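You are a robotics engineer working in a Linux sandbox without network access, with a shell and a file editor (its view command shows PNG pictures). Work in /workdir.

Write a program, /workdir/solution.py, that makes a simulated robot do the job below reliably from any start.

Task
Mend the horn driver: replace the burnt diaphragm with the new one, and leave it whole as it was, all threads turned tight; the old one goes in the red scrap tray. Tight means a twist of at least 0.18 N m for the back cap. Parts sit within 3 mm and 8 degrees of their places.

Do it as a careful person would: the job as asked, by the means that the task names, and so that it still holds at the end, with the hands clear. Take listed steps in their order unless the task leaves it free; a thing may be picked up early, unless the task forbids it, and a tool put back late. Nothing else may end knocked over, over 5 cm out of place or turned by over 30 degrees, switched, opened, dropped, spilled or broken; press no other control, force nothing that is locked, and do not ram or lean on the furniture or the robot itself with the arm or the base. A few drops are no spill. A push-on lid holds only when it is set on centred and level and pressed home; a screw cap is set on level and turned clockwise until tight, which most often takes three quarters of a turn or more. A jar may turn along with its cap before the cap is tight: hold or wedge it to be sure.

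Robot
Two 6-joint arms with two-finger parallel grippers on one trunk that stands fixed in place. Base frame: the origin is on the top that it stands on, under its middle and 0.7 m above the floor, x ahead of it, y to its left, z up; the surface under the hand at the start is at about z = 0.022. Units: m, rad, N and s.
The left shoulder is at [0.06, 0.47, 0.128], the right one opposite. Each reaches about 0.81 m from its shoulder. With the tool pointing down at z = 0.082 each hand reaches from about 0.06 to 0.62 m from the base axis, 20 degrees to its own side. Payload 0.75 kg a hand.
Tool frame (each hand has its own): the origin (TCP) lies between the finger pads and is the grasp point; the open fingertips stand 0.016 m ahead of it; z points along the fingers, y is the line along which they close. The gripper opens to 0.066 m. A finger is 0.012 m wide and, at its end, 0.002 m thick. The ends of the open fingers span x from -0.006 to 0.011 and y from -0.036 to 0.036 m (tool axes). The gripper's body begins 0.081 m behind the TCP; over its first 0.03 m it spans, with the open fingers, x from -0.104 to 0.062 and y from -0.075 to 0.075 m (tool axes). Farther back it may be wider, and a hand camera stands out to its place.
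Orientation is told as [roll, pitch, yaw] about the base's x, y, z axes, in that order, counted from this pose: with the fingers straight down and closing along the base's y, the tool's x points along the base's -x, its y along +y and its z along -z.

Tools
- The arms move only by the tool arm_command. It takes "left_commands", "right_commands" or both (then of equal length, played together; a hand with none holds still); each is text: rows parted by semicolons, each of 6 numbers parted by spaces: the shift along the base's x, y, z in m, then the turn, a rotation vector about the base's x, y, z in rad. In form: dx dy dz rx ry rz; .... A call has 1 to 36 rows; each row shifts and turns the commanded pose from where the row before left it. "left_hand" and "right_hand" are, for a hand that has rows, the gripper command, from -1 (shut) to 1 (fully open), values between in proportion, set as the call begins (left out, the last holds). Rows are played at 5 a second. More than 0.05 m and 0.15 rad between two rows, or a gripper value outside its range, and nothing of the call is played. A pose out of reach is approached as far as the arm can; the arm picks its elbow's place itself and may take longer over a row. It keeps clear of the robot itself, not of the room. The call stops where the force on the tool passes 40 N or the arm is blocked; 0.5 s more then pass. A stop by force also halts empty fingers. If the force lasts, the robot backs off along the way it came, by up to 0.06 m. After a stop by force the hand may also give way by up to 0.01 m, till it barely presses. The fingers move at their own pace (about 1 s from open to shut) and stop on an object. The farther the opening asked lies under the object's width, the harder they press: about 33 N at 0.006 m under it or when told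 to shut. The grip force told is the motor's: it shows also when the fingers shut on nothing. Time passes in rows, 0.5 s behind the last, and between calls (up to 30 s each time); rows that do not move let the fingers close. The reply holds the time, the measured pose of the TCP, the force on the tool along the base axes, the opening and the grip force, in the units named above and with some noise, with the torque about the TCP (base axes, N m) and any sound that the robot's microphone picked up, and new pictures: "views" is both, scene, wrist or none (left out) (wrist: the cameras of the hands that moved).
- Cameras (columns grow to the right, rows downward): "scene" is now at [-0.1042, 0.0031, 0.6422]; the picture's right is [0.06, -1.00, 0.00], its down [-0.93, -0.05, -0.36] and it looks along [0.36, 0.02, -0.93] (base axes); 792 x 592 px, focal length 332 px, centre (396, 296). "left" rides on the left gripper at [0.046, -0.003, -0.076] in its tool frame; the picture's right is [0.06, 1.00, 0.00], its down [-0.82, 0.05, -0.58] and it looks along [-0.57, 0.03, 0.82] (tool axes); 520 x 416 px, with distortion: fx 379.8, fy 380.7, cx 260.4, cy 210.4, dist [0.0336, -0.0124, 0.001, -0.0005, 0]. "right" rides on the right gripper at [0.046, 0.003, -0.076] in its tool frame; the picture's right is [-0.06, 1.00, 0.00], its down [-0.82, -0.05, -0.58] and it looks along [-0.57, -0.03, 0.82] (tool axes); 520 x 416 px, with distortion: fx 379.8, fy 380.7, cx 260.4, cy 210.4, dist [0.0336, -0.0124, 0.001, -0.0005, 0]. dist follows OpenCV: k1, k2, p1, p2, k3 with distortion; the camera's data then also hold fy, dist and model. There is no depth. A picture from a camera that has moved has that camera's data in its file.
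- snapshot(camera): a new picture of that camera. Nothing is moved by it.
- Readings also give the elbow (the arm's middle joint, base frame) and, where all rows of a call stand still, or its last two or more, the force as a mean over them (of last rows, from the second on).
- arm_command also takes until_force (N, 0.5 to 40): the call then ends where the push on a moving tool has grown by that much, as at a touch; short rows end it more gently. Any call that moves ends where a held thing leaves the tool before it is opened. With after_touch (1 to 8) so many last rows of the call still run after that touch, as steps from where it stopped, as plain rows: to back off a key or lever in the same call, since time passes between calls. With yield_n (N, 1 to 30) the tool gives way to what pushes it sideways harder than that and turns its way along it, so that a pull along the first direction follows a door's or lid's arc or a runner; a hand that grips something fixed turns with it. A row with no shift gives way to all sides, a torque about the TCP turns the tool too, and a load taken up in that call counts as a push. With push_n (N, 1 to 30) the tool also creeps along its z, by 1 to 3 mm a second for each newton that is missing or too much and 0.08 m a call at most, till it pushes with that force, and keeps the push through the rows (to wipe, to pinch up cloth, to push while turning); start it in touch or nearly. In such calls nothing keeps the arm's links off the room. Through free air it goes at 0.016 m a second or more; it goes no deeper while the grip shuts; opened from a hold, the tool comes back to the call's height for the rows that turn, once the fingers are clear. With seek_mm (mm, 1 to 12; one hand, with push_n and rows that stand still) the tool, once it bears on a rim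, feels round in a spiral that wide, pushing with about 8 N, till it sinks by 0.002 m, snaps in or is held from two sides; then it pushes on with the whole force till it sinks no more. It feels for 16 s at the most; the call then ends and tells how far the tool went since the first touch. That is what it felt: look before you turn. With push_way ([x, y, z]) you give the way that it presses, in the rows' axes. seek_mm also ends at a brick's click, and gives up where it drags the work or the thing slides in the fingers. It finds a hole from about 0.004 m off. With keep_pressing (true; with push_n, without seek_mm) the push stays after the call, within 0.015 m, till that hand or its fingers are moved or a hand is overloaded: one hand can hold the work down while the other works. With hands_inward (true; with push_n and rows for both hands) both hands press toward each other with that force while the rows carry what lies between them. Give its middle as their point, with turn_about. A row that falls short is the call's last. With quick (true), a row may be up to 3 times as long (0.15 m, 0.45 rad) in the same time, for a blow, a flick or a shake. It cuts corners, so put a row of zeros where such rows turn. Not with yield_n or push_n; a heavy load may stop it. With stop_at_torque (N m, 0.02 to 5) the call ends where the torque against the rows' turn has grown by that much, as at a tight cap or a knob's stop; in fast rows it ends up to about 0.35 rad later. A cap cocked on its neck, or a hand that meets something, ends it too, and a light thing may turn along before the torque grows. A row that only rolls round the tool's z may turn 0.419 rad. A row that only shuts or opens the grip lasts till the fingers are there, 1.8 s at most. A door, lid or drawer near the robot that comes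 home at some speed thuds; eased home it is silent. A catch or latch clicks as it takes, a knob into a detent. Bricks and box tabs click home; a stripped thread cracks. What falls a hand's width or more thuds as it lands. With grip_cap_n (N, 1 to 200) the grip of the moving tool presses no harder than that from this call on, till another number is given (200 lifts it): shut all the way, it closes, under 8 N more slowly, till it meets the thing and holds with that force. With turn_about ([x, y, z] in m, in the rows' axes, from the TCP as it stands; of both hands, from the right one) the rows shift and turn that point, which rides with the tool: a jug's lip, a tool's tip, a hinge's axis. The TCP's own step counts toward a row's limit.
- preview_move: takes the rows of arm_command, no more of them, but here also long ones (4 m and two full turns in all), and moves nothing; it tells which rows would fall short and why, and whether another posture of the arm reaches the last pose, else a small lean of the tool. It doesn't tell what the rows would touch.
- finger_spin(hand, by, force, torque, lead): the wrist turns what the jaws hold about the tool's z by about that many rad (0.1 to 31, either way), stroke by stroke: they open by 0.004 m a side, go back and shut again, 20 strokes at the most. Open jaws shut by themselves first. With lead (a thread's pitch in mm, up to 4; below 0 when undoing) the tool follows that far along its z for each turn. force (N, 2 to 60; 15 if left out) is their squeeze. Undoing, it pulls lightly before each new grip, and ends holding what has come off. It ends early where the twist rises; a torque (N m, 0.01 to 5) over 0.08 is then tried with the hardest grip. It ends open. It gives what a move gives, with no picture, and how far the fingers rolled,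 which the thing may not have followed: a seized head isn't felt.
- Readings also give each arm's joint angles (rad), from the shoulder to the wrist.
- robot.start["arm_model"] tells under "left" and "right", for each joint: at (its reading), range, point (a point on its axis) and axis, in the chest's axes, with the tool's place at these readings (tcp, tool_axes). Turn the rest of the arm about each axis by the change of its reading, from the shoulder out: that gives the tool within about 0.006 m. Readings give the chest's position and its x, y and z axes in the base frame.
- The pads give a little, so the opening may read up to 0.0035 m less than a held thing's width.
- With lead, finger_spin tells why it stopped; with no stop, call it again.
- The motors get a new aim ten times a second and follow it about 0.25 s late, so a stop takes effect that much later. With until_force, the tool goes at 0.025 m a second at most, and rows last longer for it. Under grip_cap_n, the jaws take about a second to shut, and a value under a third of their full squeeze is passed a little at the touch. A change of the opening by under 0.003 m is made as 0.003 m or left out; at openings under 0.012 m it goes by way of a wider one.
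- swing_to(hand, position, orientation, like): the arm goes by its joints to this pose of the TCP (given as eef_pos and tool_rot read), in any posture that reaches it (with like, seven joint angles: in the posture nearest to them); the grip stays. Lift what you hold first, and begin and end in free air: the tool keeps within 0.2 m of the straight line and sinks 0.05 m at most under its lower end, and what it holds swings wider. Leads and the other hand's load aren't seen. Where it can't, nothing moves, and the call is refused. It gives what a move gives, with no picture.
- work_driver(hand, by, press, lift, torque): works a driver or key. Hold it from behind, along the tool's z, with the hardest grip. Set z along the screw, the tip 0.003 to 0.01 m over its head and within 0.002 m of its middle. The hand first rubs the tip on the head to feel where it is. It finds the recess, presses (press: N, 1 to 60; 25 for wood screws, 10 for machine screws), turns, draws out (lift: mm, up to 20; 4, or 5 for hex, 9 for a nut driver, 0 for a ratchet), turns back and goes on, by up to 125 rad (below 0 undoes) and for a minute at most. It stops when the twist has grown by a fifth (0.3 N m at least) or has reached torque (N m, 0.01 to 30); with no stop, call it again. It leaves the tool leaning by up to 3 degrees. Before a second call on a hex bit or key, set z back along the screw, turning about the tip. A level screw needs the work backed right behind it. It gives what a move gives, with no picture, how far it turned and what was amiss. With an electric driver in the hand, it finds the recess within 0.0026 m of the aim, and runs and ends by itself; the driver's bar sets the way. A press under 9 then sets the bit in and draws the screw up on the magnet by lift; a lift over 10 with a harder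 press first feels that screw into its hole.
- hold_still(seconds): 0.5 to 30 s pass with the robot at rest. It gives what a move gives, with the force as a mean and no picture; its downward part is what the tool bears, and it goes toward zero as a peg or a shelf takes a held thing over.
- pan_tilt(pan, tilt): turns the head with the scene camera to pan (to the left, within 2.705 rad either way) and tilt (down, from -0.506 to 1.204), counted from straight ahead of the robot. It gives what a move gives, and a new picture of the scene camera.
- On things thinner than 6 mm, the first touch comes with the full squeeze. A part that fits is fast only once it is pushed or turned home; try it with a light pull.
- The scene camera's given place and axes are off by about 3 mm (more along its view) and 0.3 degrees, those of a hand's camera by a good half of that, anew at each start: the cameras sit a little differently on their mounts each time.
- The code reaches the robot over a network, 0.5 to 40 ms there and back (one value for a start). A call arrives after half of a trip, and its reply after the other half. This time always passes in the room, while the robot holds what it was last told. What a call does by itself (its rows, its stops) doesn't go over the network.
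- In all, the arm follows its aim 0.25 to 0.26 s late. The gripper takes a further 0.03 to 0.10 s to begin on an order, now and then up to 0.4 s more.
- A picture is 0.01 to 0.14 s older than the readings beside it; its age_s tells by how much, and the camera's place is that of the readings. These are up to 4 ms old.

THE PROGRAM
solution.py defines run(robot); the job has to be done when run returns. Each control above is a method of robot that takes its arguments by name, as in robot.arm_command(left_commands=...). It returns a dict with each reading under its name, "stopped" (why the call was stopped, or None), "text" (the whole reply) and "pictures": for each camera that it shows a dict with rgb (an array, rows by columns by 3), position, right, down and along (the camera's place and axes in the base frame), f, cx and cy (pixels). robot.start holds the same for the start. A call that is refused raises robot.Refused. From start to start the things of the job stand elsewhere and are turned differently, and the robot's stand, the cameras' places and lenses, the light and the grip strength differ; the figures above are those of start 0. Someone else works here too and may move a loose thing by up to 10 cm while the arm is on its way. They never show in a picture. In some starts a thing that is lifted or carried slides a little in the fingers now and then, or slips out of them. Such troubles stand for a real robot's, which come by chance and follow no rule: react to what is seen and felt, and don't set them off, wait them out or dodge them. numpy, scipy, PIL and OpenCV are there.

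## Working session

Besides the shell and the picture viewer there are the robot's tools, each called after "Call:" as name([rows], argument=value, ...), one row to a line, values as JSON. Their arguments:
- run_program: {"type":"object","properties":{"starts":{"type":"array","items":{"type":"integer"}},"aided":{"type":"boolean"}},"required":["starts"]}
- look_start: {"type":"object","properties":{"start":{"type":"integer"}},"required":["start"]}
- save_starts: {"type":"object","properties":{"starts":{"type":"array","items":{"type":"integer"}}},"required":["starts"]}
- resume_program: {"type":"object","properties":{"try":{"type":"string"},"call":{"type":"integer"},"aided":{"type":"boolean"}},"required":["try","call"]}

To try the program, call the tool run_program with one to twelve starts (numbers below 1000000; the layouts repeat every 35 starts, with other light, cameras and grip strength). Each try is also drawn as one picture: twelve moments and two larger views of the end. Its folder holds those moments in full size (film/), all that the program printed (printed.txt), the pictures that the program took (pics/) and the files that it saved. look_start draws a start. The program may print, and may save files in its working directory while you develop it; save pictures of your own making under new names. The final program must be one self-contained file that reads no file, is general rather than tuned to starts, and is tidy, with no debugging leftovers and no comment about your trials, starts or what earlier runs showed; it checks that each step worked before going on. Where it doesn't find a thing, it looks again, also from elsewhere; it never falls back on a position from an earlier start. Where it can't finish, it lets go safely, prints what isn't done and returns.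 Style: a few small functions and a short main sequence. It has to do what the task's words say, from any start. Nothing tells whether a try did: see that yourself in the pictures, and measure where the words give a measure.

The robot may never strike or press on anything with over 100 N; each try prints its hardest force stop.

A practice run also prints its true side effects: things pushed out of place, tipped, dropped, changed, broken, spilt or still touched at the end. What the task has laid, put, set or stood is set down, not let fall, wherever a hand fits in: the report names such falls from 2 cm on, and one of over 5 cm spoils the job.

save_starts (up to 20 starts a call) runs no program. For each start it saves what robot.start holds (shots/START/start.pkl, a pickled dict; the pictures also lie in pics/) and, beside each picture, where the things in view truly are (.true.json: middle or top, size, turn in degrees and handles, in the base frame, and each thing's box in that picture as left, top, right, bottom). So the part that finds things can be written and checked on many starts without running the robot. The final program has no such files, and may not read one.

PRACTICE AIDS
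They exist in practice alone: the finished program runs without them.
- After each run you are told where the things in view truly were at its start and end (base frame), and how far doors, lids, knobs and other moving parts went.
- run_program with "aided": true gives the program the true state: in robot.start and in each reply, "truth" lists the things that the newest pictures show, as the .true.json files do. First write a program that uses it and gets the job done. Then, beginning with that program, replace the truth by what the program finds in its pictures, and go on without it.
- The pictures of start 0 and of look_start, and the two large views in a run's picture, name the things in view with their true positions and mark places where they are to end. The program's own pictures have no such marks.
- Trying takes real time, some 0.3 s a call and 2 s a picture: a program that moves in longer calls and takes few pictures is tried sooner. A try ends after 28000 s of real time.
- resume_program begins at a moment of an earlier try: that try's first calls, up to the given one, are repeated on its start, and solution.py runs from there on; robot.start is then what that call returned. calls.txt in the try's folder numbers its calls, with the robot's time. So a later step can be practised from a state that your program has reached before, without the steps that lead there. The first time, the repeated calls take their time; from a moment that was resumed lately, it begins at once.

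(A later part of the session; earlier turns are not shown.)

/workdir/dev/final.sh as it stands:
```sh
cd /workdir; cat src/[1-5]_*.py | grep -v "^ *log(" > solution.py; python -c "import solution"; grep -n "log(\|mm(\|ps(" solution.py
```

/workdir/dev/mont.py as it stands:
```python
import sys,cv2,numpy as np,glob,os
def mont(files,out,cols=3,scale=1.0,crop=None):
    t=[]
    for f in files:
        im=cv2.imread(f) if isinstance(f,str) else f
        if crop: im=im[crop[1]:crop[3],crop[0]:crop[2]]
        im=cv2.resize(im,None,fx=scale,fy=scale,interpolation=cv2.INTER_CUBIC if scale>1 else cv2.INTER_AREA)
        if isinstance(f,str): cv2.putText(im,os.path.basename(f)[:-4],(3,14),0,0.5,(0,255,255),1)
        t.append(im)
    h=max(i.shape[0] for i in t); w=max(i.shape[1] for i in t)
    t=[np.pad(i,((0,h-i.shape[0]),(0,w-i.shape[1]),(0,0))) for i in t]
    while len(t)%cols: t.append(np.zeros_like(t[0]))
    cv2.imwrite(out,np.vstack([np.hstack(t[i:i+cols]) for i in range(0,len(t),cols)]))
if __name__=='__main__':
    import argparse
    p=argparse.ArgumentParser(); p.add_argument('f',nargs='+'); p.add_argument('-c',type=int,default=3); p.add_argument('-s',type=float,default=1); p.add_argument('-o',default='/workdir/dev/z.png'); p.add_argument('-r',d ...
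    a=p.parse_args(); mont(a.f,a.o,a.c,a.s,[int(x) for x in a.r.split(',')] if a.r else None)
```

Call:
resume_program(try="034_start133", call=356, aided=true)

```text
start 133: the program ran to its end; ended at 514 s after 1 calls; force stops 0; side effects: hd cap is still touched; picture: runs/036_start133/film.png
truly, at the start (base frame, m): new diaphragm middle [0.118, 0.151, 0.01], turned -107.0 degrees; back cap middle [0.14, -0.05, 0.067], turned -90.0 degrees; scrap top [0.072, -0.197, 0.004], turned -90.0 degrees; radio volume knob middle [0.341, 0.11, 0.106], turned to 0.0 degrees (shut 0.0, open 270.0); subwoofer cabinet middle [0.407, -0.373, 0.109], turned -54.0 degrees; radio tuning knob middle [0.341, 0.133, 0.106], turned to 0.0 degrees (shut 0.0, open 270.0); amplifier board middle [0.356, -0.003, 0.066], turned -90.0 degrees; radio tone knob middle [0.341, 0.156, 0.106], turned to 0.0 degrees (shut 0.0, open 270.0); blue amplifier lead middle [0.401, 0.009, 0.054]; three-inch woofer middle [0.399, -0.056, 0.067], turned -78.0 degrees; terminal tag middle [0.364, -0.082, 0.051], turned -40.0 degrees; square speaker box middle [0.405, -0.047, 0.026], turned -90.0 degrees; small transformer middle [0.468, -0.007, 0.063], turned -132.0 degrees; black flat screwdriver middle [0.483, -0.526, 0.029], turned -83.0 degrees; portable radio middle [0.365, 0.196, 0.057], turned -90.0 degrees; horn driver magnet middle [0.14, -0.05, 0.036], turned -90.0 degrees
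truly, at the end (base frame, m): back cap middle [0.141, -0.052, 0.067], turned -17.0 degrees; burnt diaphragm middle [0.072, -0.198, 0.009], turned -128.0 degrees; scrap top [0.072, -0.197, 0.004], turned -90.0 degrees; horn driver magnet middle [0.141, -0.052, 0.036], turned -92.0 degrees; red scrap tray middle [0.072, -0.197, 0.013], turned -90.0 degrees; right bench drawer middle [0.125, -0.12, -0.103], slid to 0.0 (shut 0.0, open 0.28); amplifier board middle [0.356, -0.003, 0.066], turned -90.0 degrees; radio tone knob middle [0.341, 0.156, 0.106], turned to 0.0 degrees (shut 0.0, open 270.0); radio volume knob middle [0.341, 0.11, 0.106], turned to 0.0 degrees (shut 0.0, open 270.0); three-inch woofer middle [0.399, -0.056, 0.067], turned -78.0 degrees; radio tuning knob middle [0.341, 0.133, 0.106], turned to 0.0 degrees (shut 0.0, open 270.0); blue amplifier lead middle [0.401, 0.009, 0.054]; white parts tray middle [0.095, 0.197, 0.007], turned -107.0 degrees; square speaker box middle [0.405, -0.047, 0.026], turned -90.0 degrees; portable radio middle [0.365, 0.196, 0.057], turned -90.0 degrees; blue cable hank middle [0.433, 0.256, 0.062], turned -90.0 degrees
truly, parts that move: radio volume knob turns from 0 (shut) to 270 (open) degrees: 0 at the start, 0 to 0 on the way, 0 at the end; radio tuning knob turns from 0 (shut) to 270 (open) degrees: 0 at the start, 0 to 0 on the way, 0 at the end; radio tone knob turns from 0 (shut) to 270 (open) degrees: 0 at the start, 0 to 0 on the way, 0 at the end; iron heat dial turns from 0 (shut) to 240 (open) degrees: 140 at the start, 140 to 140 on the way, 140 at the end; right bench drawer slides from 0 (shut) to 280 (open) mm: 0 at the start, 0 to 0 on the way, 0 at the end; left bench drawer slides from 0 (shut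) to 280 (open) mm: 0 at the start, 0 to 0 on the way, 0 at the end
moment [0.16, 0.04, 0.4] force [2.0, 1.6, 2.6] rot [-0.075, -0.056, 0.49] pos [0.15, -0.0502, 0.0947] w 0.0405
new diaphragm [0.142, -0.051, 0.059] -91.0 0
back cap [0.141, -0.052, 0.067] -17.0 0
horn driver magnet [0.141, -0.052, 0.036] -92.0 0
```

Call:
resume_program(try="034_start133", call=344, aided=true)

```text
start 133: the program ran to its end; ended at 503 s after 1 calls; force stops 0; side effects: hd cap is still touched; picture: runs/037_start133/film.png
truly, at the start (base frame, m): new diaphragm middle [0.118, 0.151, 0.01], turned -107.0 degrees; back cap middle [0.14, -0.05, 0.067], turned -90.0 degrees; scrap top [0.072, -0.197, 0.004], turned -90.0 degrees; radio volume knob middle [0.341, 0.11, 0.106], turned to 0.0 degrees (shut 0.0, open 270.0); subwoofer cabinet middle [0.407, -0.373, 0.109], turned -54.0 degrees; radio tuning knob middle [0.341, 0.133, 0.106], turned to 0.0 degrees (shut 0.0, open 270.0); amplifier board middle [0.356, -0.003, 0.066], turned -90.0 degrees; radio tone knob middle [0.341, 0.156, 0.106], turned to 0.0 degrees (shut 0.0, open 270.0); blue amplifier lead middle [0.401, 0.009, 0.054]; three-inch woofer middle [0.399, -0.056, 0.067], turned -78.0 degrees; terminal tag middle [0.364, -0.082, 0.051], turned -40.0 degrees; square speaker box middle [0.405, -0.047, 0.026], turned -90.0 degrees; small transformer middle [0.468, -0.007, 0.063], turned -132.0 degrees; black flat screwdriver middle [0.483, -0.526, 0.029], turned -83.0 degrees; portable radio middle [0.365, 0.196, 0.057], turned -90.0 degrees; horn driver magnet middle [0.14, -0.05, 0.036], turned -90.0 degrees
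truly, at the end (base frame, m): back cap middle [0.141, -0.052, 0.068], turned 60.0 degrees; burnt diaphragm middle [0.072, -0.198, 0.009], turned -128.0 degrees; scrap top [0.072, -0.197, 0.004], turned -90.0 degrees; horn driver magnet middle [0.142, -0.052, 0.036], turned -92.0 degrees; red scrap tray middle [0.072, -0.197, 0.013], turned -90.0 degrees; right bench drawer middle [0.125, -0.12, -0.103], slid to 0.0 (shut 0.0, open 0.28); amplifier board middle [0.356, -0.003, 0.066], turned -90.0 degrees; radio tone knob middle [0.341, 0.156, 0.106], turned to 0.0 degrees (shut 0.0, open 270.0); radio volume knob middle [0.341, 0.11, 0.106], turned to 0.0 degrees (shut 0.0, open 270.0); three-inch woofer middle [0.399, -0.056, 0.067], turned -78.0 degrees; radio tuning knob middle [0.341, 0.133, 0.106], turned to 0.0 degrees (shut 0.0, open 270.0); white parts tray middle [0.095, 0.197, 0.007], turned -107.0 degrees; blue amplifier lead middle [0.401, 0.009, 0.054]; square speaker box middle [0.405, -0.047, 0.026], turned -90.0 degrees; portable radio middle [0.365, 0.196, 0.057], turned -90.0 degrees; blue cable hank middle [0.433, 0.256, 0.062], turned -90.0 degrees
truly, parts that move: radio volume knob turns from 0 (shut) to 270 (open) degrees: 0 at the start, 0 to 0 on the way, 0 at the end; radio tuning knob turns from 0 (shut) to 270 (open) degrees: 0 at the start, 0 to 0 on the way, 0 at the end; radio tone knob turns from 0 (shut) to 270 (open) degrees: 0 at the start, 0 to 0 on the way, 0 at the end; iron heat dial turns from 0 (shut) to 240 (open) degrees: 140 at the start, 140 to 140 on the way, 140 at the end; right bench drawer slides from 0 (shut) to 280 (open) mm: 0 at the start, 0 to 0 on the way, 0 at the end; left bench drawer slides from 0 (shut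) to 280 (open) mm: 0 at the start, 0 to 0 on the way, 0 at the end
moment [0.33, 0.2, 0.04] force [0.6, 1.6, 1.6] rot [-0.073, 0.052, 1.826] pos [0.1481, -0.0493, 0.0951] w 0.0405
new diaphragm [0.142, -0.051, 0.059] -91.0 0
back cap [0.141, -0.052, 0.068] 60.0 0
horn driver magnet [0.142, -0.052, 0.036] -92.0 0
```

```bash
cd /workdir && sh dev/final.sh; cmp solution.py dev/final_034.py && echo same as run 034; ls runs/034_start124/pics | grep png | tr '\n' ' ' | cut -c1-1800; echo; grep -v arm_command runs/034_start124/calls.txt | awk '{printf "%s:%ds:%s ", $1,$2,substr($4,1,4)}' | cut -c1-1800
```

```text
same as run 034
000_left.png 000_right.png 000_scene.png 006_scene.png 011_right.png 017_right.png 031_right.png 041_right.png 049_right.png 065_right.png 072_right.png 076_right.png 081_right.png 088_scene.png 095_right.png 102_right.png 110_right.png 117_right.png 124_right.png 130_scene.png 136_right.png 143_right.png 150_right.png 153_right.png 154_right.png 164_scene.png 170_right.png 177_right.png 185_right.png 190_scene.png 196_right.png 203_right.png 210_right.png 217_right.png 221_right.png 248_scene.png 254_right.png 259_right.png 266_right.png 272_right.png 276_right.png 300_scene.png 306_right.png 311_right.png 318_right.png 322_right.png 323_right.png 346_scene.png 350_right.png 355_right.png 361_right.png 364_right.png 372_right.png 377_right.png 384_right.png 390_right.png 396_right.png 401_right.png 405_right.png 410_right.png 419_right.png 424_right.png 430_right.png 434_right.png 442_right.png 447_right.png 455_right.png 460_right.png 472_left.png 474_left.png 480_left.png 482_left.png 489_left.png 497_left.png 500_left.png 502_left.png 505_left.png 516_right.png 521_right.png 524_right.png 527_right.png 532_right.png 536_right.png 538_right.png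 541_right.png 549_right.png 555_right.png 559_right.png 562_right.png 569_right.png 575_right.png 577_right.png 581_right.png 588_right.png 593_right.png 603_right.png 617_right.png 630_right.png 663_right.png 

5:8s:pan_ 9:15s:snap 14:23s:snap 24:41s:snap 32:56s:snap 38:67s:snap 50:89s:snap 56:95s:snap 59:98s:snap 63:104s:snap 69:114s:pan_ 75:123s:snap 81:130s:snap 88:142s:snap 94:155s:snap 100:161s:snap 105:172s:pan_ 111:180s:snap 117:187s:snap 123:201s:snap 126:205s:snap 127:205s:snap 135:222s:pan_ 141:230s:snap 147:238s:snap 154:251s:snap 159:260s:pan_ 165:268s:snap 171:276s:snap 178:289s:snap 184:295s:snap 188:299s:snap 212:342s:pan_ 218:350s:snap 223:356s:snap 229:368s:snap 235:374s:snap 239:378s:snap 261:419s:pan_ 267:427s:snap 272:433s:snap 278:446s:snap 282:450s:snap 283:450s:snap 305:491s:pan_ 309:497s:snap 314:503s:snap 320:510s:snap 323:515s:snap 330:523s:snap 335:530s:snap 342:539s:snap 347:547s:snap 353:556s:snap 358:561s:snap 362:566s:snap 367:572s:snap 375:580s:snap 380:589s:snap 386:600s:snap 390:605s:snap 397:614s:snap 402:621s:snap 410:630s:snap 415:638s:snap 426:656s:snap 428:658s:snap 434:665s:snap 436:667s:snap 443:676s:snap 450:687s:snap 453:691s:snap 455:693s:snap 458:697s:snap 469:714s:snap 473:718s:snap 476:721s:snap 479:725s:snap 484:733s:snap 488:738s:snap 490:740s:snap 493:744s:snap 500:755s:snap 506:761s:snap 510:766s:snap 513:770s:snap 520:780s:snap 526:788s:snap 528:791s:snap 531:795s:snap 538:804s:snap 543:812s:snap 553:829s:snap 566:849s:snap 579:868s:snap 611:899s:snap 
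```

```bash
cd /workdir && ls runs/034_start127/pics | grep png | tr '\n' ' ' | cut -c1-2400; echo; grep -v arm_command runs/034_start127/calls.txt | awk '{printf "%s:%ds:%s ", $1,$2,substr($4,1,4)}' | cut -c1-2000
```

```text
000_left.png 000_right.png 000_scene.png 007_scene.png 014_right.png 018_right.png 029_right.png 038_right.png 052_right.png 067_right.png 072_right.png 077_right.png 083_right.png 090_scene.png 096_right.png 103_right.png 110_left.png 119_left.png 124_left.png 129_left.png 134_left.png 161_scene.png 166_right.png 172_right.png 179_right.png 183_right.png 187_right.png 214_scene.png 218_right.png 223_right.png 230_right.png 233_right.png 234_right.png 256_scene.png 262_right.png 267_right.png 274_right.png 278_right.png 281_right.png 284_right.png 294_right.png 299_right.png 307_right.png 311_right.png 317_right.png 323_right.png 332_right.png 337_right.png 342_right.png 347_right.png 350_right.png 357_right.png 364_right.png 370_right.png 381_left.png 386_left.png 392_left.png 395_left.png 399_left.png 409_scene.png 415_right.png 421_right.png 428_right.png 432_right.png 439_right.png 445_scene.png 451_right.png 458_right.png 464_right.png 468_right.png 474_right.png 478_right.png 485_right.png 500_scene.png 506_right.png 512_right.png 518_right.png 522_right.png 526_right.png 529_right.png 537_right.png 544_right.png 546_right.png 548_right.png 551_right.png 559_right.png 566_right.png 568_right.png 574_right.png 581_right.png 586_right.png 589_right.png 591_right.png 595_right.png 602_right.png 605_right.png 612_right.png 620_right.png 628_right.png 634_right.png 638_right.png 640_right.png 643_right.png 650_right.png 655_right.png 667_right.png 677_right.png 691_right.png 723_right.png 

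1:2s:swin 6:8s:pan_ 12:18s:snap 15:23s:snap 23:39s:snap 30:52s:snap 41:70s:snap 53:91s:snap 57:97s:snap 61:102s:snap 66:109s:snap 72:120s:pan_ 77:127s:snap 83:134s:snap 89:146s:snap 97:159s:snap 101:164s:snap 106:169s:snap 110:173s:snap 133:216s:pan_ 138:223s:snap 143:229s:snap 149:241s:snap 153:246s:snap 157:250s:snap 181:295s:pan_ 185:300s:snap 190:306s:snap 196:319s:snap 199:324s:snap 200:324s:snap 220:362s:pan_ 226:370s:snap 231:376s:snap 237:383s:snap 241:387s:snap 244:390s:snap 247:395s:snap 256:407s:snap 261:415s:snap 268:426s:snap 272:429s:snap 278:437s:snap 284:444s:snap 292:453s:snap 297:461s:snap 302:470s:snap 306:476s:snap 309:479s:snap 316:489s:snap 323:497s:snap 328:505s:snap 339:523s:snap 343:528s:snap 349:534s:snap 352:538s:snap 356:543s:snap 365:561s:pan_ 371:569s:snap 377:576s:snap 384:585s:snap 388:589s:snap 394:597s:snap 400:609s:pan_ 406:618s:snap 413:627s:snap 419:633s:snap 423:639s:snap 428:645s:snap 432:651s:snap 439:659s:snap 453:684s:pan_ 459:693s:snap 465:701s:snap 471:707s:snap 475:711s:snap 479:716s:snap 482:720s:snap 489:731s:snap 496:740s:snap 498:742s:snap 500:745s:snap 503:749s:snap 511:760s:snap 517:767s:snap 519:769s:snap 525:777s:snap 532:787s:snap 537:794s:snap 540:796s:snap 542:799s:snap 545:802s:snap 552:814s:snap 555:818s:snap 562:827s:snap 570:838s:snap 577:848s:snap 583:856s:snap 587:860s:snap 589:863s:snap 592:867s:snap 599:876s:snap 604:885s:snap 615:903s:snap 625:919s:snap 638:939s:snap 670:971s:snap 
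```

```bash
cd /workdir/runs/034_start124/pics && python /workdir/dev/mont.py 088_scene.png 102_right.png 110_right.png 117_right.png 124_right.png 130_scene.png 143_right.png 150_right.png 153_right.png 154_right.png 164_scene.png 177_right.png 185_right.png 190_scene.png 203_right.png 217_right.png 221_right.png 248_scene.png 259_right.png 276_right.png -c 5 -s 0.6 -r 0,0,560,416 -o /workdir/dev/z1.png; cd ../../034_start127/pics && python /workdir/dev/mont.py 399_left.png 409_scene.png 415_right.png 421_right.png 428_right.png 432_right.png 439_right.png 445_scene.png 451_right.png 458_right.png 464_right.png 468_right.png 474_right.png 478_right.png 485_right.png 500_scene.png -c 4 -s 0.7 -r 0,0,560,416 -o /workdir/dev/z2.png
```

```text
(no output)
```

View /workdir/dev/z1.png

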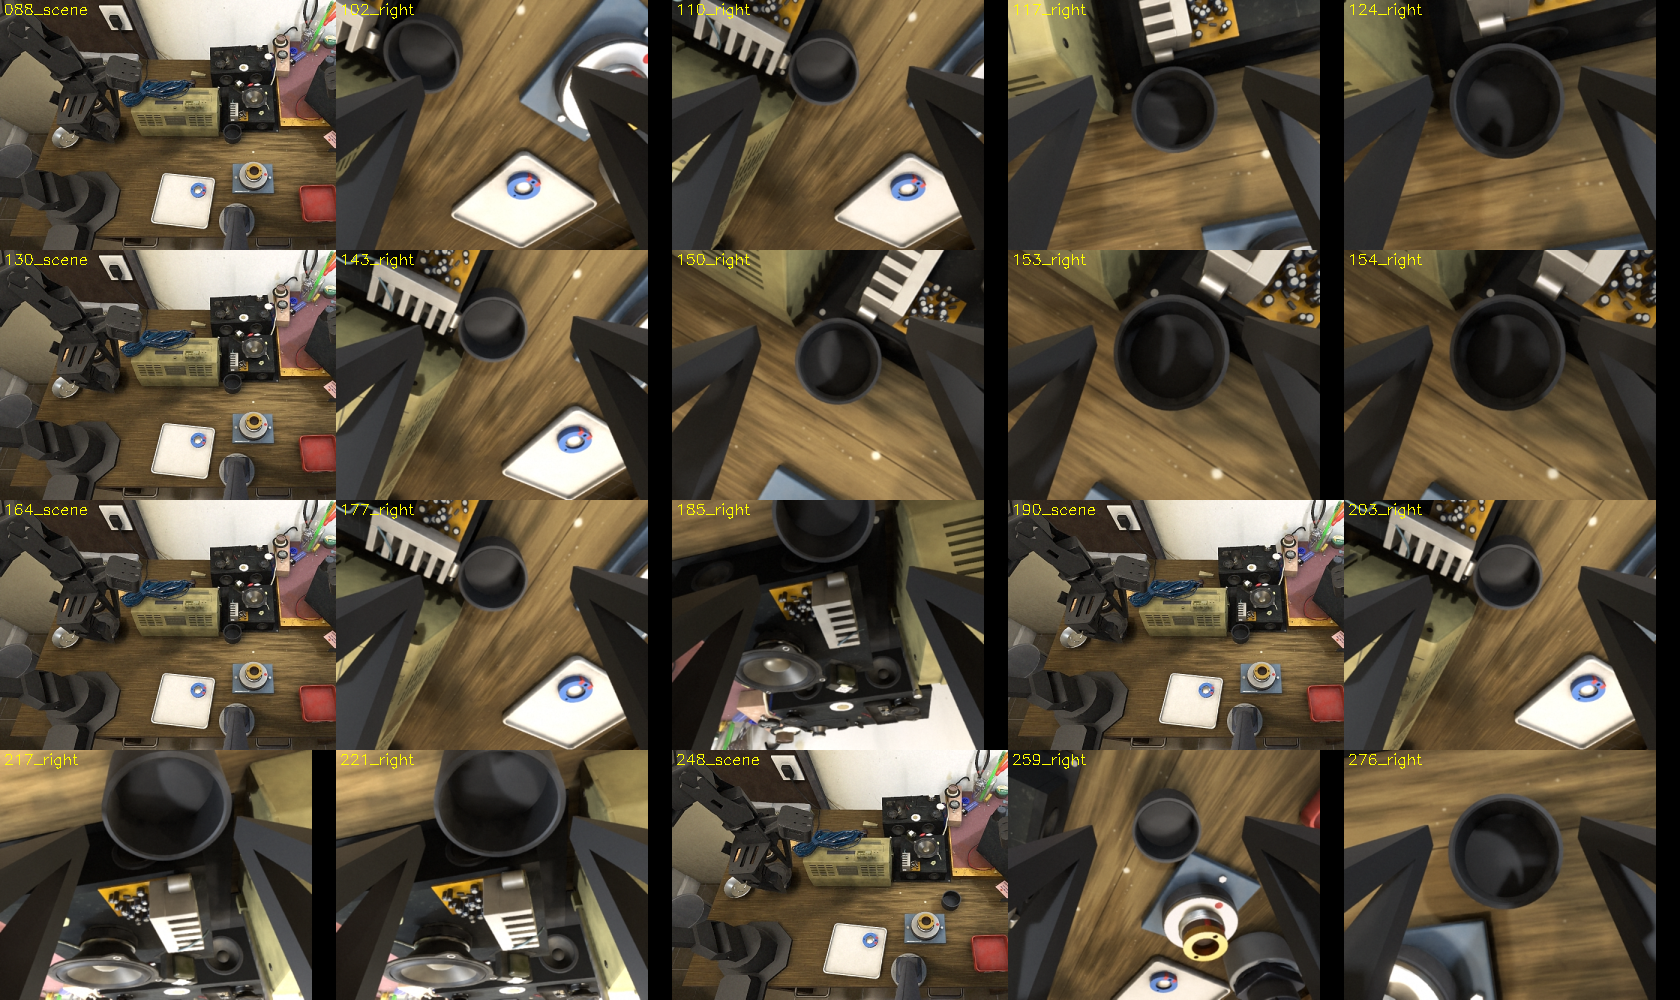

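View /workdir/dev/z2.png

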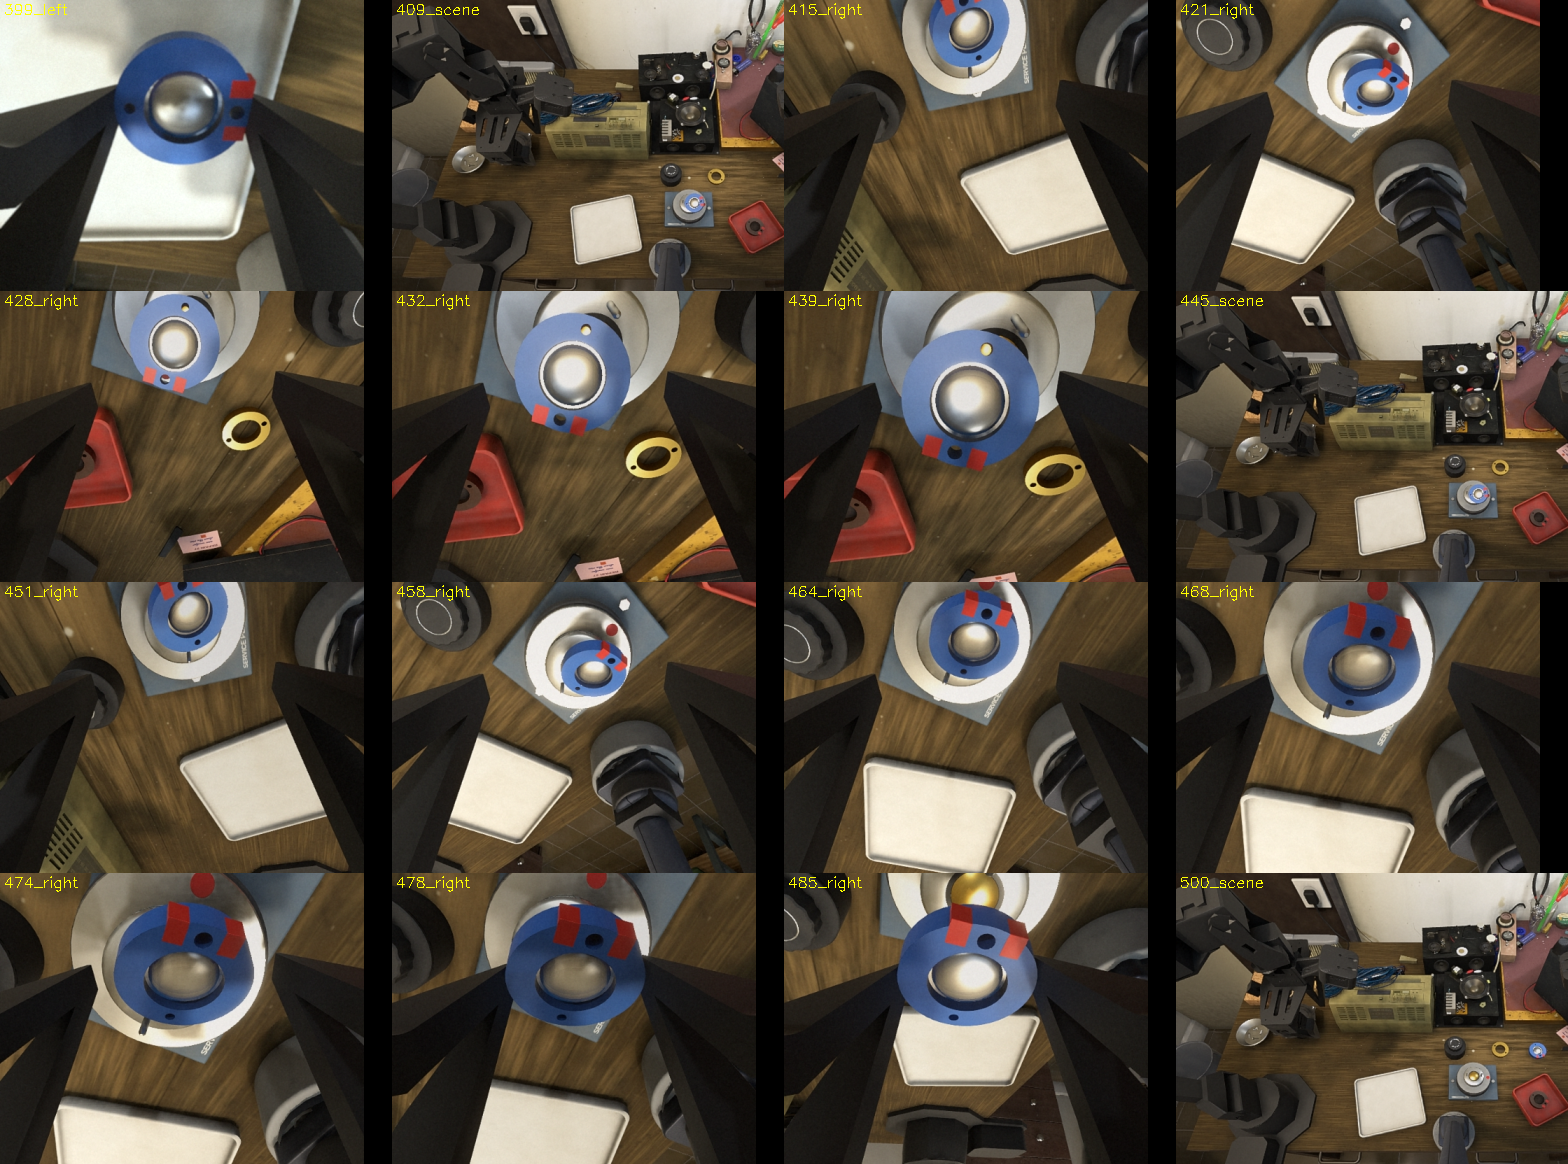

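Call:
run_program(starts=[135,136,137,138,139,140,141,142,143,144,145,146])

```text
start 135: the program ran to its end; ended at 577 s after 391 calls; force stops 0; side effects: none; picture: runs/038_start135/film.png
truly, at the start (base frame, m): new diaphragm middle [0.195, 0.141, 0.01], turned -77.0 degrees; back cap middle [0.14, -0.05, 0.067], turned -90.0 degrees; scrap top [0.12, -0.222, 0.004], turned -98.0 degrees; radio volume knob middle [0.341, 0.11, 0.106], turned to 0.0 degrees (shut 0.0, open 270.0); radio tuning knob middle [0.341, 0.133, 0.106], turned to 0.0 degrees (shut 0.0, open 270.0); radio tone knob middle [0.341, 0.156, 0.106], turned to 0.0 degrees (shut 0.0, open 270.0); radio mode slider middle [0.34, 0.195, 0.104], slid to 0.0 (shut 0.0, open 0.012); amplifier board middle [0.356, -0.003, 0.066], turned -90.0 degrees; blue amplifier lead middle [0.401, 0.009, 0.054]; subwoofer cabinet middle [0.407, -0.373, 0.109], turned -54.0 degrees; three-inch woofer middle [0.399, -0.056, 0.067], turned -78.0 degrees; small transformer middle [0.468, -0.007, 0.063], turned -132.0 degrees; portable radio middle [0.365, 0.196, 0.057], turned -90.0 degrees; terminal tag middle [0.364, -0.082, 0.051], turned -40.0 degrees; square speaker box middle [0.405, -0.047, 0.026], turned -90.0 degrees; blue cable hank middle [0.433, 0.256, 0.062], turned -90.0 degrees
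truly, at the end (base frame, m): new diaphragm middle [0.14, -0.05, 0.059], turned -91.0 degrees; clamp ring middle [0.141, -0.051, 0.068], turned -91.0 degrees; back cap middle [0.14, -0.051, 0.067], turned -11.0 degrees; burnt diaphragm middle [0.12, -0.221, 0.009], turned -137.0 degrees; scrap top [0.12, -0.222, 0.004], turned -98.0 degrees; radio tone knob middle [0.341, 0.156, 0.106], turned to 0.0 degrees (shut 0.0, open 270.0); radio tuning knob middle [0.341, 0.133, 0.106], turned to 0.0 degrees (shut 0.0, open 270.0); red scrap tray middle [0.12, -0.222, 0.013], turned -98.0 degrees; white parts tray middle [0.152, 0.171, 0.007], turned -77.0 degrees; radio volume knob middle [0.341, 0.11, 0.106], turned to 0.0 degrees (shut 0.0, open 270.0); black rubber strip middle [0.248, -0.349, 0.002], turned -89.0 degrees; portable radio middle [0.365, 0.196, 0.057], turned -90.0 degrees; pink repair ticket middle [0.29, -0.338, 0.001], its own corners [[0.301, -0.302, 0.0], [0.252, -0.337, 0.0], [0.279, -0.374, 0.0], [0.327, -0.339, 0.0]], 100% lying open; subwoofer cabinet middle [0.407, -0.373, 0.109], turned -54.0 degrees; blue cable hank middle [0.433, 0.256, 0.062], turned -90.0 degrees; horn driver magnet middle [0.14, -0.051, 0.036], turned -91.0 degrees
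truly, parts that move: radio volume knob turns from 0 (shut) to 270 (open) degrees: 0 at the start, 0 to 0 on the way, 0 at the end; radio tuning knob turns from 0 (shut) to 270 (open) degrees: 0 at the start, 0 to 0 on the way, 0 at the end; radio tone knob turns from 0 (shut) to 270 (open) degrees: 0 at the start, 0 to 0 on the way, 0 at the end; radio mode slider slides from 0 (shut) to 12 (open) mm: 0 at the start, 0 to 0 on the way, 0 at the end; right bench drawer slides from 0 (shut) to 280 (open) mm: 0 at the start, 0 to 0 on the way, 0 at the end; left bench drawer slides from 0 (shut) to 280 (open) mm: 0 at the start, 0 to 0 on the way, 0 at the end
Done: take the back cap off
Done: take the clamp ring off
Done: put the burnt diaphragm in the scrap tray
Done: fit the new diaphragm
clamp ring: stopped in row 15 (right hand): the held thing left the tool; the commanded pose is now the measured one
Done: put the clamp ring back
Done: screw the back cap on tight

start 136: the program ran to its end; ended at 580 s after 395 calls; force stops 0; side effects: none; picture: runs/038_start136/film.png
truly, at the start (base frame, m): new diaphragm middle [0.148, 0.125, 0.01], turned -114.0 degrees; back cap middle [0.14, -0.05, 0.067], turned -90.0 degrees; scrap top [0.129, -0.253, 0.004], turned -95.0 degrees; subwoofer cabinet middle [0.407, -0.373, 0.109], turned -54.0 degrees; radio volume knob middle [0.341, 0.11, 0.106], turned to 0.0 degrees (shut 0.0, open 270.0); radio tuning knob middle [0.341, 0.133, 0.106], turned to 0.0 degrees (shut 0.0, open 270.0); amplifier board middle [0.356, -0.003, 0.066], turned -90.0 degrees; radio tone knob middle [0.341, 0.156, 0.106], turned to 0.0 degrees (shut 0.0, open 270.0); blue amplifier lead middle [0.401, 0.009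, 0.054]; three-inch woofer middle [0.399, -0.056, 0.067], turned -78.0 degrees; small transformer middle [0.468, -0.007, 0.063], turned -132.0 degrees; terminal tag middle [0.364, -0.082, 0.051], turned -40.0 degrees; square speaker box middle [0.405, -0.047, 0.026], turned -90.0 degrees; short cream wire middle [0.409, -0.099, 0.051], turned -90.0 degrees; red speaker wire middle [0.409, -0.246, 0.024]; black speaker wire middle [0.409, -0.242, 0.024]
truly, at the end (base frame, m): new diaphragm middle [0.14, -0.051, 0.059], turned -90.0 degrees; back cap middle [0.14, -0.05, 0.067], turned -22.0 degrees; burnt diaphragm middle [0.129, -0.25, 0.009], turned -141.0 degrees; scrap top [0.129, -0.253, 0.004], turned -95.0 degrees; radio tone knob middle [0.341, 0.156, 0.106], turned to 0.0 degrees (shut 0.0, open 270.0); red scrap tray middle [0.129, -0.253, 0.013], turned -95.0 degrees; radio tuning knob middle [0.341, 0.133, 0.106], turned to 0.0 degrees (shut 0.0, open 270.0); radio volume knob middle [0.341, 0.11, 0.106], turned to 0.0 degrees (shut 0.0, open 270.0); white parts tray middle [0.131, 0.174, 0.007], turned -114.0 degrees; black rubber strip middle [0.248, -0.349, 0.002], turned -89.0 degrees; portable radio middle [0.365, 0.196, 0.057], turned -90.0 degrees; pink repair ticket middle [0.29, -0.338, 0.001], its own corners [[0.301, -0.302, 0.0], [0.252, -0.337, 0.0], [0.279, -0.374, 0.0], [0.327, -0.339, 0.0]], 100% lying open; subwoofer cabinet middle [0.407, -0.373, 0.109], turned -54.0 degrees; blue cable hank middle [0.433, 0.256, 0.062], turned -90.0 degrees; horn driver magnet middle [0.14, -0.05, 0.036], turned -90.0 degrees; new four-inch woofer middle [0.31, 0.45, 0.024], turned -90.0 degrees
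truly, parts that move: radio volume knob turns from 0 (shut) to 270 (open) degrees: 0 at the start, 0 to 0 on the way, 0 at the end; radio tuning knob turns from 0 (shut) to 270 (open) degrees: 0 at the start, 0 to 0 on the way, 0 at the end; radio tone knob turns from 0 (shut) to 270 (open) degrees: 0 at the start, 0 to 0 on the way, 0 at the end; right bench drawer slides from 0 (shut) to 280 (open) mm: 0 at the start, 0 to 0 on the way, 0 at the end; left bench drawer slides from 0 (shut) to 280 (open) mm: 0 at the start, 0 to 0 on the way, 0 at the end
Done: take the back cap off
Done: take the clamp ring off
Done: put the burnt diaphragm in the scrap tray
Done: fit the new diaphragm
clamp ring: the clamp ring is not where it should be
Done: put the clamp ring back
Done: screw the back cap on tight

start 137: the program ran to its end; ended at 591 s after 407 calls; force stops 0; side effects: none; picture: runs/038_start137/film.png
truly, at the start (base frame, m): new diaphragm middle [0.167, 0.144, 0.01], turned -79.0 degrees; back cap middle [0.14, -0.05, 0.067], turned -90.0 degrees; scrap top [0.138, -0.267, 0.004], turned -116.0 degrees; radio volume knob middle [0.341, 0.11, 0.106], turned to 0.0 degrees (shut 0.0, open 270.0); radio tuning knob middle [0.341, 0.133, 0.106], turned to 0.0 degrees (shut 0.0, open 270.0); radio tone knob middle [0.341, 0.156, 0.106], turned to 0.0 degrees (shut 0.0, open 270.0); amplifier board middle [0.356, -0.003, 0.066], turned -90.0 degrees; subwoofer cabinet middle [0.407, -0.373, 0.109], turned -54.0 degrees; blue amplifier lead middle [0.401, 0.009, 0.054]; three-inch woofer middle [0.399, -0.056, 0.067], turned -78.0 degrees; small transformer middle [0.468, -0.007, 0.063], turned -132.0 degrees; terminal tag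 middle [0.364, -0.082, 0.051], turned -40.0 degrees; square speaker box middle [0.405, -0.047, 0.026], turned -90.0 degrees; red crocodile clip middle [0.482, -0.046, 0.053], turned 118.0 degrees; portable radio middle [0.365, 0.196, 0.057], turned -90.0 degrees; small dusty driver middle [0.551, 0.061, 0.075], turned -130.0 degrees
truly, at the end (base frame, m): new diaphragm middle [0.14, -0.05, 0.059], turned -90.0 degrees; back cap middle [0.14, -0.05, 0.067], turned 7.0 degrees; burnt diaphragm middle [0.14, -0.269, 0.009], turned -142.0 degrees; scrap top [0.138, -0.267, 0.004], turned -116.0 degrees; radio tone knob middle [0.341, 0.156, 0.106], turned to 0.0 degrees (shut 0.0, open 270.0); red scrap tray middle [0.138, -0.267, 0.013], turned -116.0 degrees; radio tuning knob middle [0.341, 0.133, 0.106], turned to 0.0 degrees (shut 0.0, open 270.0); radio volume knob middle [0.341, 0.11, 0.106], turned to 0.0 degrees (shut 0.0, open 270.0); white parts tray middle [0.126, 0.175, 0.007], turned -79.0 degrees; black rubber strip middle [0.248, -0.349, 0.002], turned -89.0 degrees; portable radio middle [0.365, 0.196, 0.057], turned -90.0 degrees; pink repair ticket middle [0.29, -0.338, 0.001], its own corners [[0.301, -0.302, 0.0], [0.252, -0.337, 0.0], [0.279, -0.374, 0.0], [0.327, -0.339, 0.0]], 100% lying open; subwoofer cabinet middle [0.407, -0.373, 0.109], turned -54.0 degrees; blue cable hank middle [0.433, 0.256, 0.062], turned -90.0 degrees; horn driver magnet middle [0.14, -0.05, 0.036], turned -90.0 degrees; terminal tag middle [0.364, -0.082, 0.051], turned -40.0 degrees
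truly, parts that move: radio volume knob turns from 0 (shut) to 270 (open) degrees: 0 at the start, 0 to 0 on the way, 0 at the end; radio tuning knob turns from 0 (shut) to 270 (open) degrees: 0 at the start, 0 to 0 on the way, 0 at the end; radio tone knob turns from 0 (shut) to 270 (open) degrees: 0 at the start, 0 to 0 on the way, 0 at the end; right bench drawer slides from 0 (shut) to 280 (open) mm: 0 at the start, 0 to 0 on the way, 0 at the end; left bench drawer slides from 0 (shut) to 280 (open) mm: 0 at the start, 0 to 0 on the way, 0 at the end
Done: take the back cap off
Done: take the clamp ring off
Done: put the burnt diaphragm in the scrap tray
new diaphragm: the new diaphragm is not where it should be
Done: fit the new diaphragm
Done: put the clamp ring back
Done: screw the back cap on tight

start 138: the program ran to its end; ended at 514 s after 358 calls; force stops 0; side effects: none; picture: runs/038_start138/film.png
truly, at the start (base frame, m): new diaphragm middle [0.162, 0.12, 0.01], turned -92.0 degrees; back cap middle [0.14, -0.05, 0.067], turned -90.0 degrees; scrap top [0.08, -0.242, 0.004], turned -71.0 degrees; subwoofer cabinet middle [0.407, -0.373, 0.109], turned -54.0 degrees; new four-inch woofer middle [0.31, 0.45, 0.024], turned -90.0 degrees; insulating tape middle [0.43, 0.52, 0.01], turned -90.0 degrees; black flat screwdriver middle [0.483, -0.526, 0.029], turned -83.0 degrees; sanding block middle [0.45, 0.605, 0.015], turned 0.0 degrees; pink repair ticket middle [0.29, -0.338, 0.001], its own corners [[0.301, -0.302, 0.0], [0.253, -0.337, 0.0], [0.279, -0.374, 0.0], [0.327, -0.339, 0.0]], 100% lying open; blue cable hank middle [0.433, 0.256, 0.062], turned -90.0 degrees; black rubber strip middle [0.248, -0.349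, 0.002], turned -89.0 degrees; hand brush middle [0.615, 0.522, 0.039], turned -90.0 degrees; red speaker wire middle [0.409, -0.246, 0.024]; black speaker wire middle [0.409, -0.242, 0.024]; radio cord middle [0.585, 0.384, 0.013]; radio mode slider middle [0.34, 0.195, 0.104], slid to 0.0 (shut 0.0, open 0.012)
truly, at the end (base frame, m): new diaphragm middle [0.14, -0.05, 0.059], turned -90.0 degrees; back cap middle [0.14, -0.05, 0.067], turned -12.0 degrees; burnt diaphragm middle [0.079, -0.244, 0.009], turned -125.0 degrees; scrap top [0.08, -0.242, 0.004], turned -71.0 degrees; radio tone knob middle [0.341, 0.156, 0.106], turned to 0.0 degrees (shut 0.0, open 270.0); radio tuning knob middle [0.341, 0.133, 0.106], turned to 0.0 degrees (shut 0.0, open 270.0); radio volume knob middle [0.341, 0.11, 0.106], turned to 0.0 degrees (shut 0.0, open 270.0); red scrap tray middle [0.08, -0.242, 0.013], turned -71.0 degrees; white parts tray middle [0.128, 0.159, 0.007], turned -92.0 degrees; black rubber strip middle [0.248, -0.349, 0.002], turned -89.0 degrees; portable radio middle [0.365, 0.196, 0.057], turned -90.0 degrees; pink repair ticket middle [0.29, -0.338, 0.001], its own corners [[0.301, -0.302, 0.0], [0.253, -0.337, 0.0], [0.279, -0.374, 0.0], [0.327, -0.339, 0.0]], 100% lying open; subwoofer cabinet middle [0.407, -0.373, 0.109], turned -54.0 degrees; blue cable hank middle [0.433, 0.256, 0.062], turned -90.0 degrees; horn driver magnet middle [0.14, -0.05, 0.036], turned -90.0 degrees; black speaker wire middle [0.409, -0.242, 0.024]
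truly, parts that move: radio mode slider slides from 0 (shut) to 12 (open) mm: 0 at the start, 0 to 0 on the way, 0 at the end; radio tone knob turns from 0 (shut) to 270 (open) degrees: 0 at the start, 0 to 0 on the way, 0 at the end; radio tuning knob turns from 0 (shut) to 270 (open) degrees: 0 at the start, 0 to 0 on the way, 0 at the end; radio volume knob turns from 0 (shut) to 270 (open) degrees: 0 at the start, 0 to 0 on the way, 0 at the end; right bench drawer slides from 0 (shut) to 280 (open) mm: 0 at the start, 0 to 0 on the way, 0 at the end; left bench drawer slides from 0 (shut) to 280 (open) mm: 0 at the start, 0 to 0 on the way, 0 at the end
Done: take the back cap off
Done: take the clamp ring off
Done: put the burnt diaphragm in the scrap tray
Done: fit the new diaphragm
Done: put the clamp ring back
Done: screw the back cap on tight

start 139: the program ran to its end; ended at 504 s after 347 calls; force stops 0; side effects: none; picture: runs/038_start139/film.png
truly, at the start (base frame, m): new diaphragm middle [0.156, 0.143, 0.01], turned -103.0 degrees; back cap middle [0.14, -0.05, 0.067], turned -90.0 degrees; scrap top [0.11, -0.266, 0.004], turned -102.0 degrees; subwoofer cabinet middle [0.407, -0.373, 0.109], turned -54.0 degrees; radio volume knob middle [0.341, 0.11, 0.106], turned to 0.0 degrees (shut 0.0, open 270.0); radio tuning knob middle [0.341, 0.133, 0.106], turned to 0.0 degrees (shut 0.0, open 270.0); amplifier board middle [0.356, -0.003, 0.066], turned -90.0 degrees; radio tone knob middle [0.341, 0.156, 0.106], turned to 0.0 degrees (shut 0.0, open 270.0); three-inch woofer middle [0.399, -0.056, 0.067], turned -78.0 degrees; blue amplifier lead middle [0.401, 0.009, 0.054]; terminal tag middle [0.364, -0.082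, 0.051], turned -40.0 degrees; radio mode slider middle [0.34, 0.195, 0.104], slid to 0.0 (shut 0.0, open 0.012); red speaker wire middle [0.409, -0.246, 0.024]; black speaker wire middle [0.409, -0.242, 0.024]; square speaker box middle [0.405, -0.047, 0.026], turned -90.0 degrees; small transformer middle [0.468, -0.007, 0.063], turned -132.0 degrees
truly, at the end (base frame, m): new diaphragm middle [0.141, -0.051, 0.059], turned -91.0 degrees; clamp ring middle [0.141, -0.051, 0.068], turned -91.0 degrees; back cap middle [0.141, -0.051, 0.067], turned -10.0 degrees; burnt diaphragm middle [0.111, -0.265, 0.009], turned -137.0 degrees; scrap top [0.11, -0.266, 0.004], turned -102.0 degrees; radio tone knob middle [0.341, 0.156, 0.106], turned to 0.0 degrees (shut 0.0, open 270.0); radio tuning knob middle [0.341, 0.133, 0.106], turned to 0.0 degrees (shut 0.0, open 270.0); white parts tray middle [0.131, 0.188, 0.007], turned -103.0 degrees; red scrap tray middle [0.11, -0.266, 0.013], turned -102.0 degrees; radio volume knob middle [0.341, 0.11, 0.106], turned to 0.0 degrees (shut 0.0, open 270.0); black rubber strip middle [0.248, -0.349, 0.002], turned -89.0 degrees; portable radio middle [0.365, 0.196, 0.057], turned -90.0 degrees; pink repair ticket middle [0.29, -0.338, 0.001], its own corners [[0.301, -0.302, 0.0], [0.252, -0.337, 0.0], [0.279, -0.374, 0.0], [0.327, -0.339, 0.0]], 100% lying open; subwoofer cabinet middle [0.407, -0.373, 0.109], turned -54.0 degrees; blue cable hank middle [0.433, 0.256, 0.062], turned -90.0 degrees; horn driver magnet middle [0.141, -0.051, 0.036], turned -91.0 degrees
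truly, parts that move: radio volume knob turns from 0 (shut) to 270 (open) degrees: 0 at the start, 0 to 0 on the way, 0 at the end; radio tuning knob turns from 0 (shut) to 270 (open) degrees: 0 at the start, 0 to 0 on the way, 0 at the end; radio tone knob turns from 0 (shut) to 270 (open) degrees: 0 at the start, 0 to 0 on the way, 0 at the end; radio mode slider slides from 0 (shut) to 12 (open) mm: 0 at the start, 0 to 0 on the way, 0 at the end; right bench drawer slides from 0 (shut) to 280 (open) mm: 0 at the start, 0 to 0 on the way, 0 at the end; left bench drawer slides from 0 (shut) to 280 (open) mm: 0 at the start, 0 to 0 on the way, 0 at the end
Done: take the back cap off
Done: take the clamp ring off
Done: put the burnt diaphragm in the scrap tray
Done: fit the new diaphragm
Done: put the clamp ring back
Done: screw the back cap on tight

start 140: the program ran to its end; ended at 644 s after 459 calls; force stops 0; side effects: none; picture: runs/038_start140/film.png
truly, at the start (base frame, m): new diaphragm middle [0.179, 0.133, 0.01], turned -109.0 degrees; back cap middle [0.14, -0.05, 0.067], turned -90.0 degrees; scrap top [0.091, -0.221, 0.004], turned -114.0 degrees; radio volume knob middle [0.341, 0.11, 0.106], turned to 0.0 degrees (shut 0.0, open 270.0); radio tuning knob middle [0.341, 0.133, 0.106], turned to 0.0 degrees (shut 0.0, open 270.0); radio tone knob middle [0.341, 0.156, 0.106], turned to 0.0 degrees (shut 0.0, open 270.0); amplifier board middle [0.356, -0.003, 0.066], turned -90.0 degrees; blue amplifier lead middle [0.401, 0.009, 0.054]; three-inch woofer middle [0.399, -0.056, 0.067], turned -78.0 degrees; small transformer middle [0.468, -0.007, 0.063], turned -132.0 degrees; terminal tag middle [0.364, -0.082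, 0.051], turned -40.0 degrees; square speaker box middle [0.405, -0.047, 0.026], turned -90.0 degrees; short cream wire middle [0.409, -0.099, 0.051], turned -90.0 degrees; red crocodile clip middle [0.482, -0.046, 0.053], turned 118.0 degrees; portable radio middle [0.365, 0.196, 0.057], turned -90.0 degrees; white crocodile clip middle [0.483, -0.071, 0.053], turned -82.0 degrees
truly, at the end (base frame, m): new diaphragm middle [0.14, -0.05, 0.059], turned -90.0 degrees; back cap middle [0.14, -0.05, 0.067], turned -17.0 degrees; burnt diaphragm middle [0.089, -0.218, 0.009], turned -132.0 degrees; scrap top [0.091, -0.221, 0.004], turned -114.0 degrees; radio tone knob middle [0.341, 0.156, 0.106], turned to 0.0 degrees (shut 0.0, open 270.0); radio tuning knob middle [0.341, 0.133, 0.106], turned to 0.0 degrees (shut 0.0, open 270.0); red scrap tray middle [0.091, -0.221, 0.013], turned -114.0 degrees; white parts tray middle [0.158, 0.181, 0.007], turned -109.0 degrees; radio volume knob middle [0.341, 0.11, 0.106], turned to 0.0 degrees (shut 0.0, open 270.0); black rubber strip middle [0.248, -0.349, 0.002], turned -89.0 degrees; pink repair ticket middle [0.29, -0.338, 0.001], its own corners [[0.301, -0.302, 0.0], [0.252, -0.337, 0.0], [0.279, -0.374, 0.0], [0.327, -0.339, 0.0]], 100% lying open; portable radio middle [0.365, 0.196, 0.057], turned -90.0 degrees; subwoofer cabinet middle [0.407, -0.373, 0.109], turned -54.0 degrees; horn driver magnet middle [0.14, -0.05, 0.036], turned -90.0 degrees; blue cable hank middle [0.433, 0.256, 0.062], turned -90.0 degrees; terminal tag middle [0.364, -0.082, 0.051], turned -40.0 degrees
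truly, parts that move: radio volume knob turns from 0 (shut) to 270 (open) degrees: 0 at the start, 0 to 0 on the way, 0 at the end; radio tuning knob turns from 0 (shut) to 270 (open) degrees: 0 at the start, 0 to 0 on the way, 0 at the end; radio tone knob turns from 0 (shut) to 270 (open) degrees: 0 at the start, 0 to 0 on the way, 0 at the end; right bench drawer slides from 0 (shut) to 280 (open) mm: 0 at the start, 0 to 0 on the way, 0 at the end; left bench drawer slides from 0 (shut) to 280 (open) mm: 0 at the start, 0 to 0 on the way, 0 at the end
Done: take the back cap off
clamp ring: stopped in row 5 (right hand): the held thing left the tool; the commanded pose is now the measured one
clamp ring: stopped in row 6 (right hand): the held thing left the tool; the commanded pose is now the measured one
Done: take the clamp ring off
Done: put the burnt diaphragm in the scrap tray
Done: fit the new diaphragm
Done: put the clamp ring back
Done: screw the back cap on tight

start 141: the program ran to its end; ended at 568 s after 399 calls; force stops 0; side effects: none; picture: runs/038_start141/film.png
truly, at the start (base frame, m): new diaphragm middle [0.14, 0.127, 0.01], turned -118.0 degrees; back cap middle [0.14, -0.05, 0.067], turned -90.0 degrees; scrap top [0.098, -0.233, 0.004], turned -58.0 degrees; radio volume knob middle [0.341, 0.11, 0.106], turned to 0.0 degrees (shut 0.0, open 270.0); radio tuning knob middle [0.341, 0.133, 0.106], turned to 0.0 degrees (shut 0.0, open 270.0); amplifier board middle [0.356, -0.003, 0.066], turned -90.0 degrees; radio tone knob middle [0.341, 0.156, 0.106], turned to 0.0 degrees (shut 0.0, open 270.0); subwoofer cabinet middle [0.407, -0.373, 0.109], turned -54.0 degrees; blue amplifier lead middle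 [0.401, 0.009, 0.054]; three-inch woofer middle [0.399, -0.056, 0.067], turned -78.0 degrees; radio mode slider middle [0.34, 0.195, 0.104], slid to 0.0 (shut 0.0, open 0.012); square speaker box middle [0.405, -0.047, 0.026], turned -90.0 degrees; small transformer middle [0.468, -0.007, 0.063], turned -132.0 degrees; portable radio middle [0.365, 0.196, 0.057], turned -90.0 degrees; red speaker wire middle [0.409, -0.246, 0.024]; black speaker wire middle [0.409, -0.242, 0.024]
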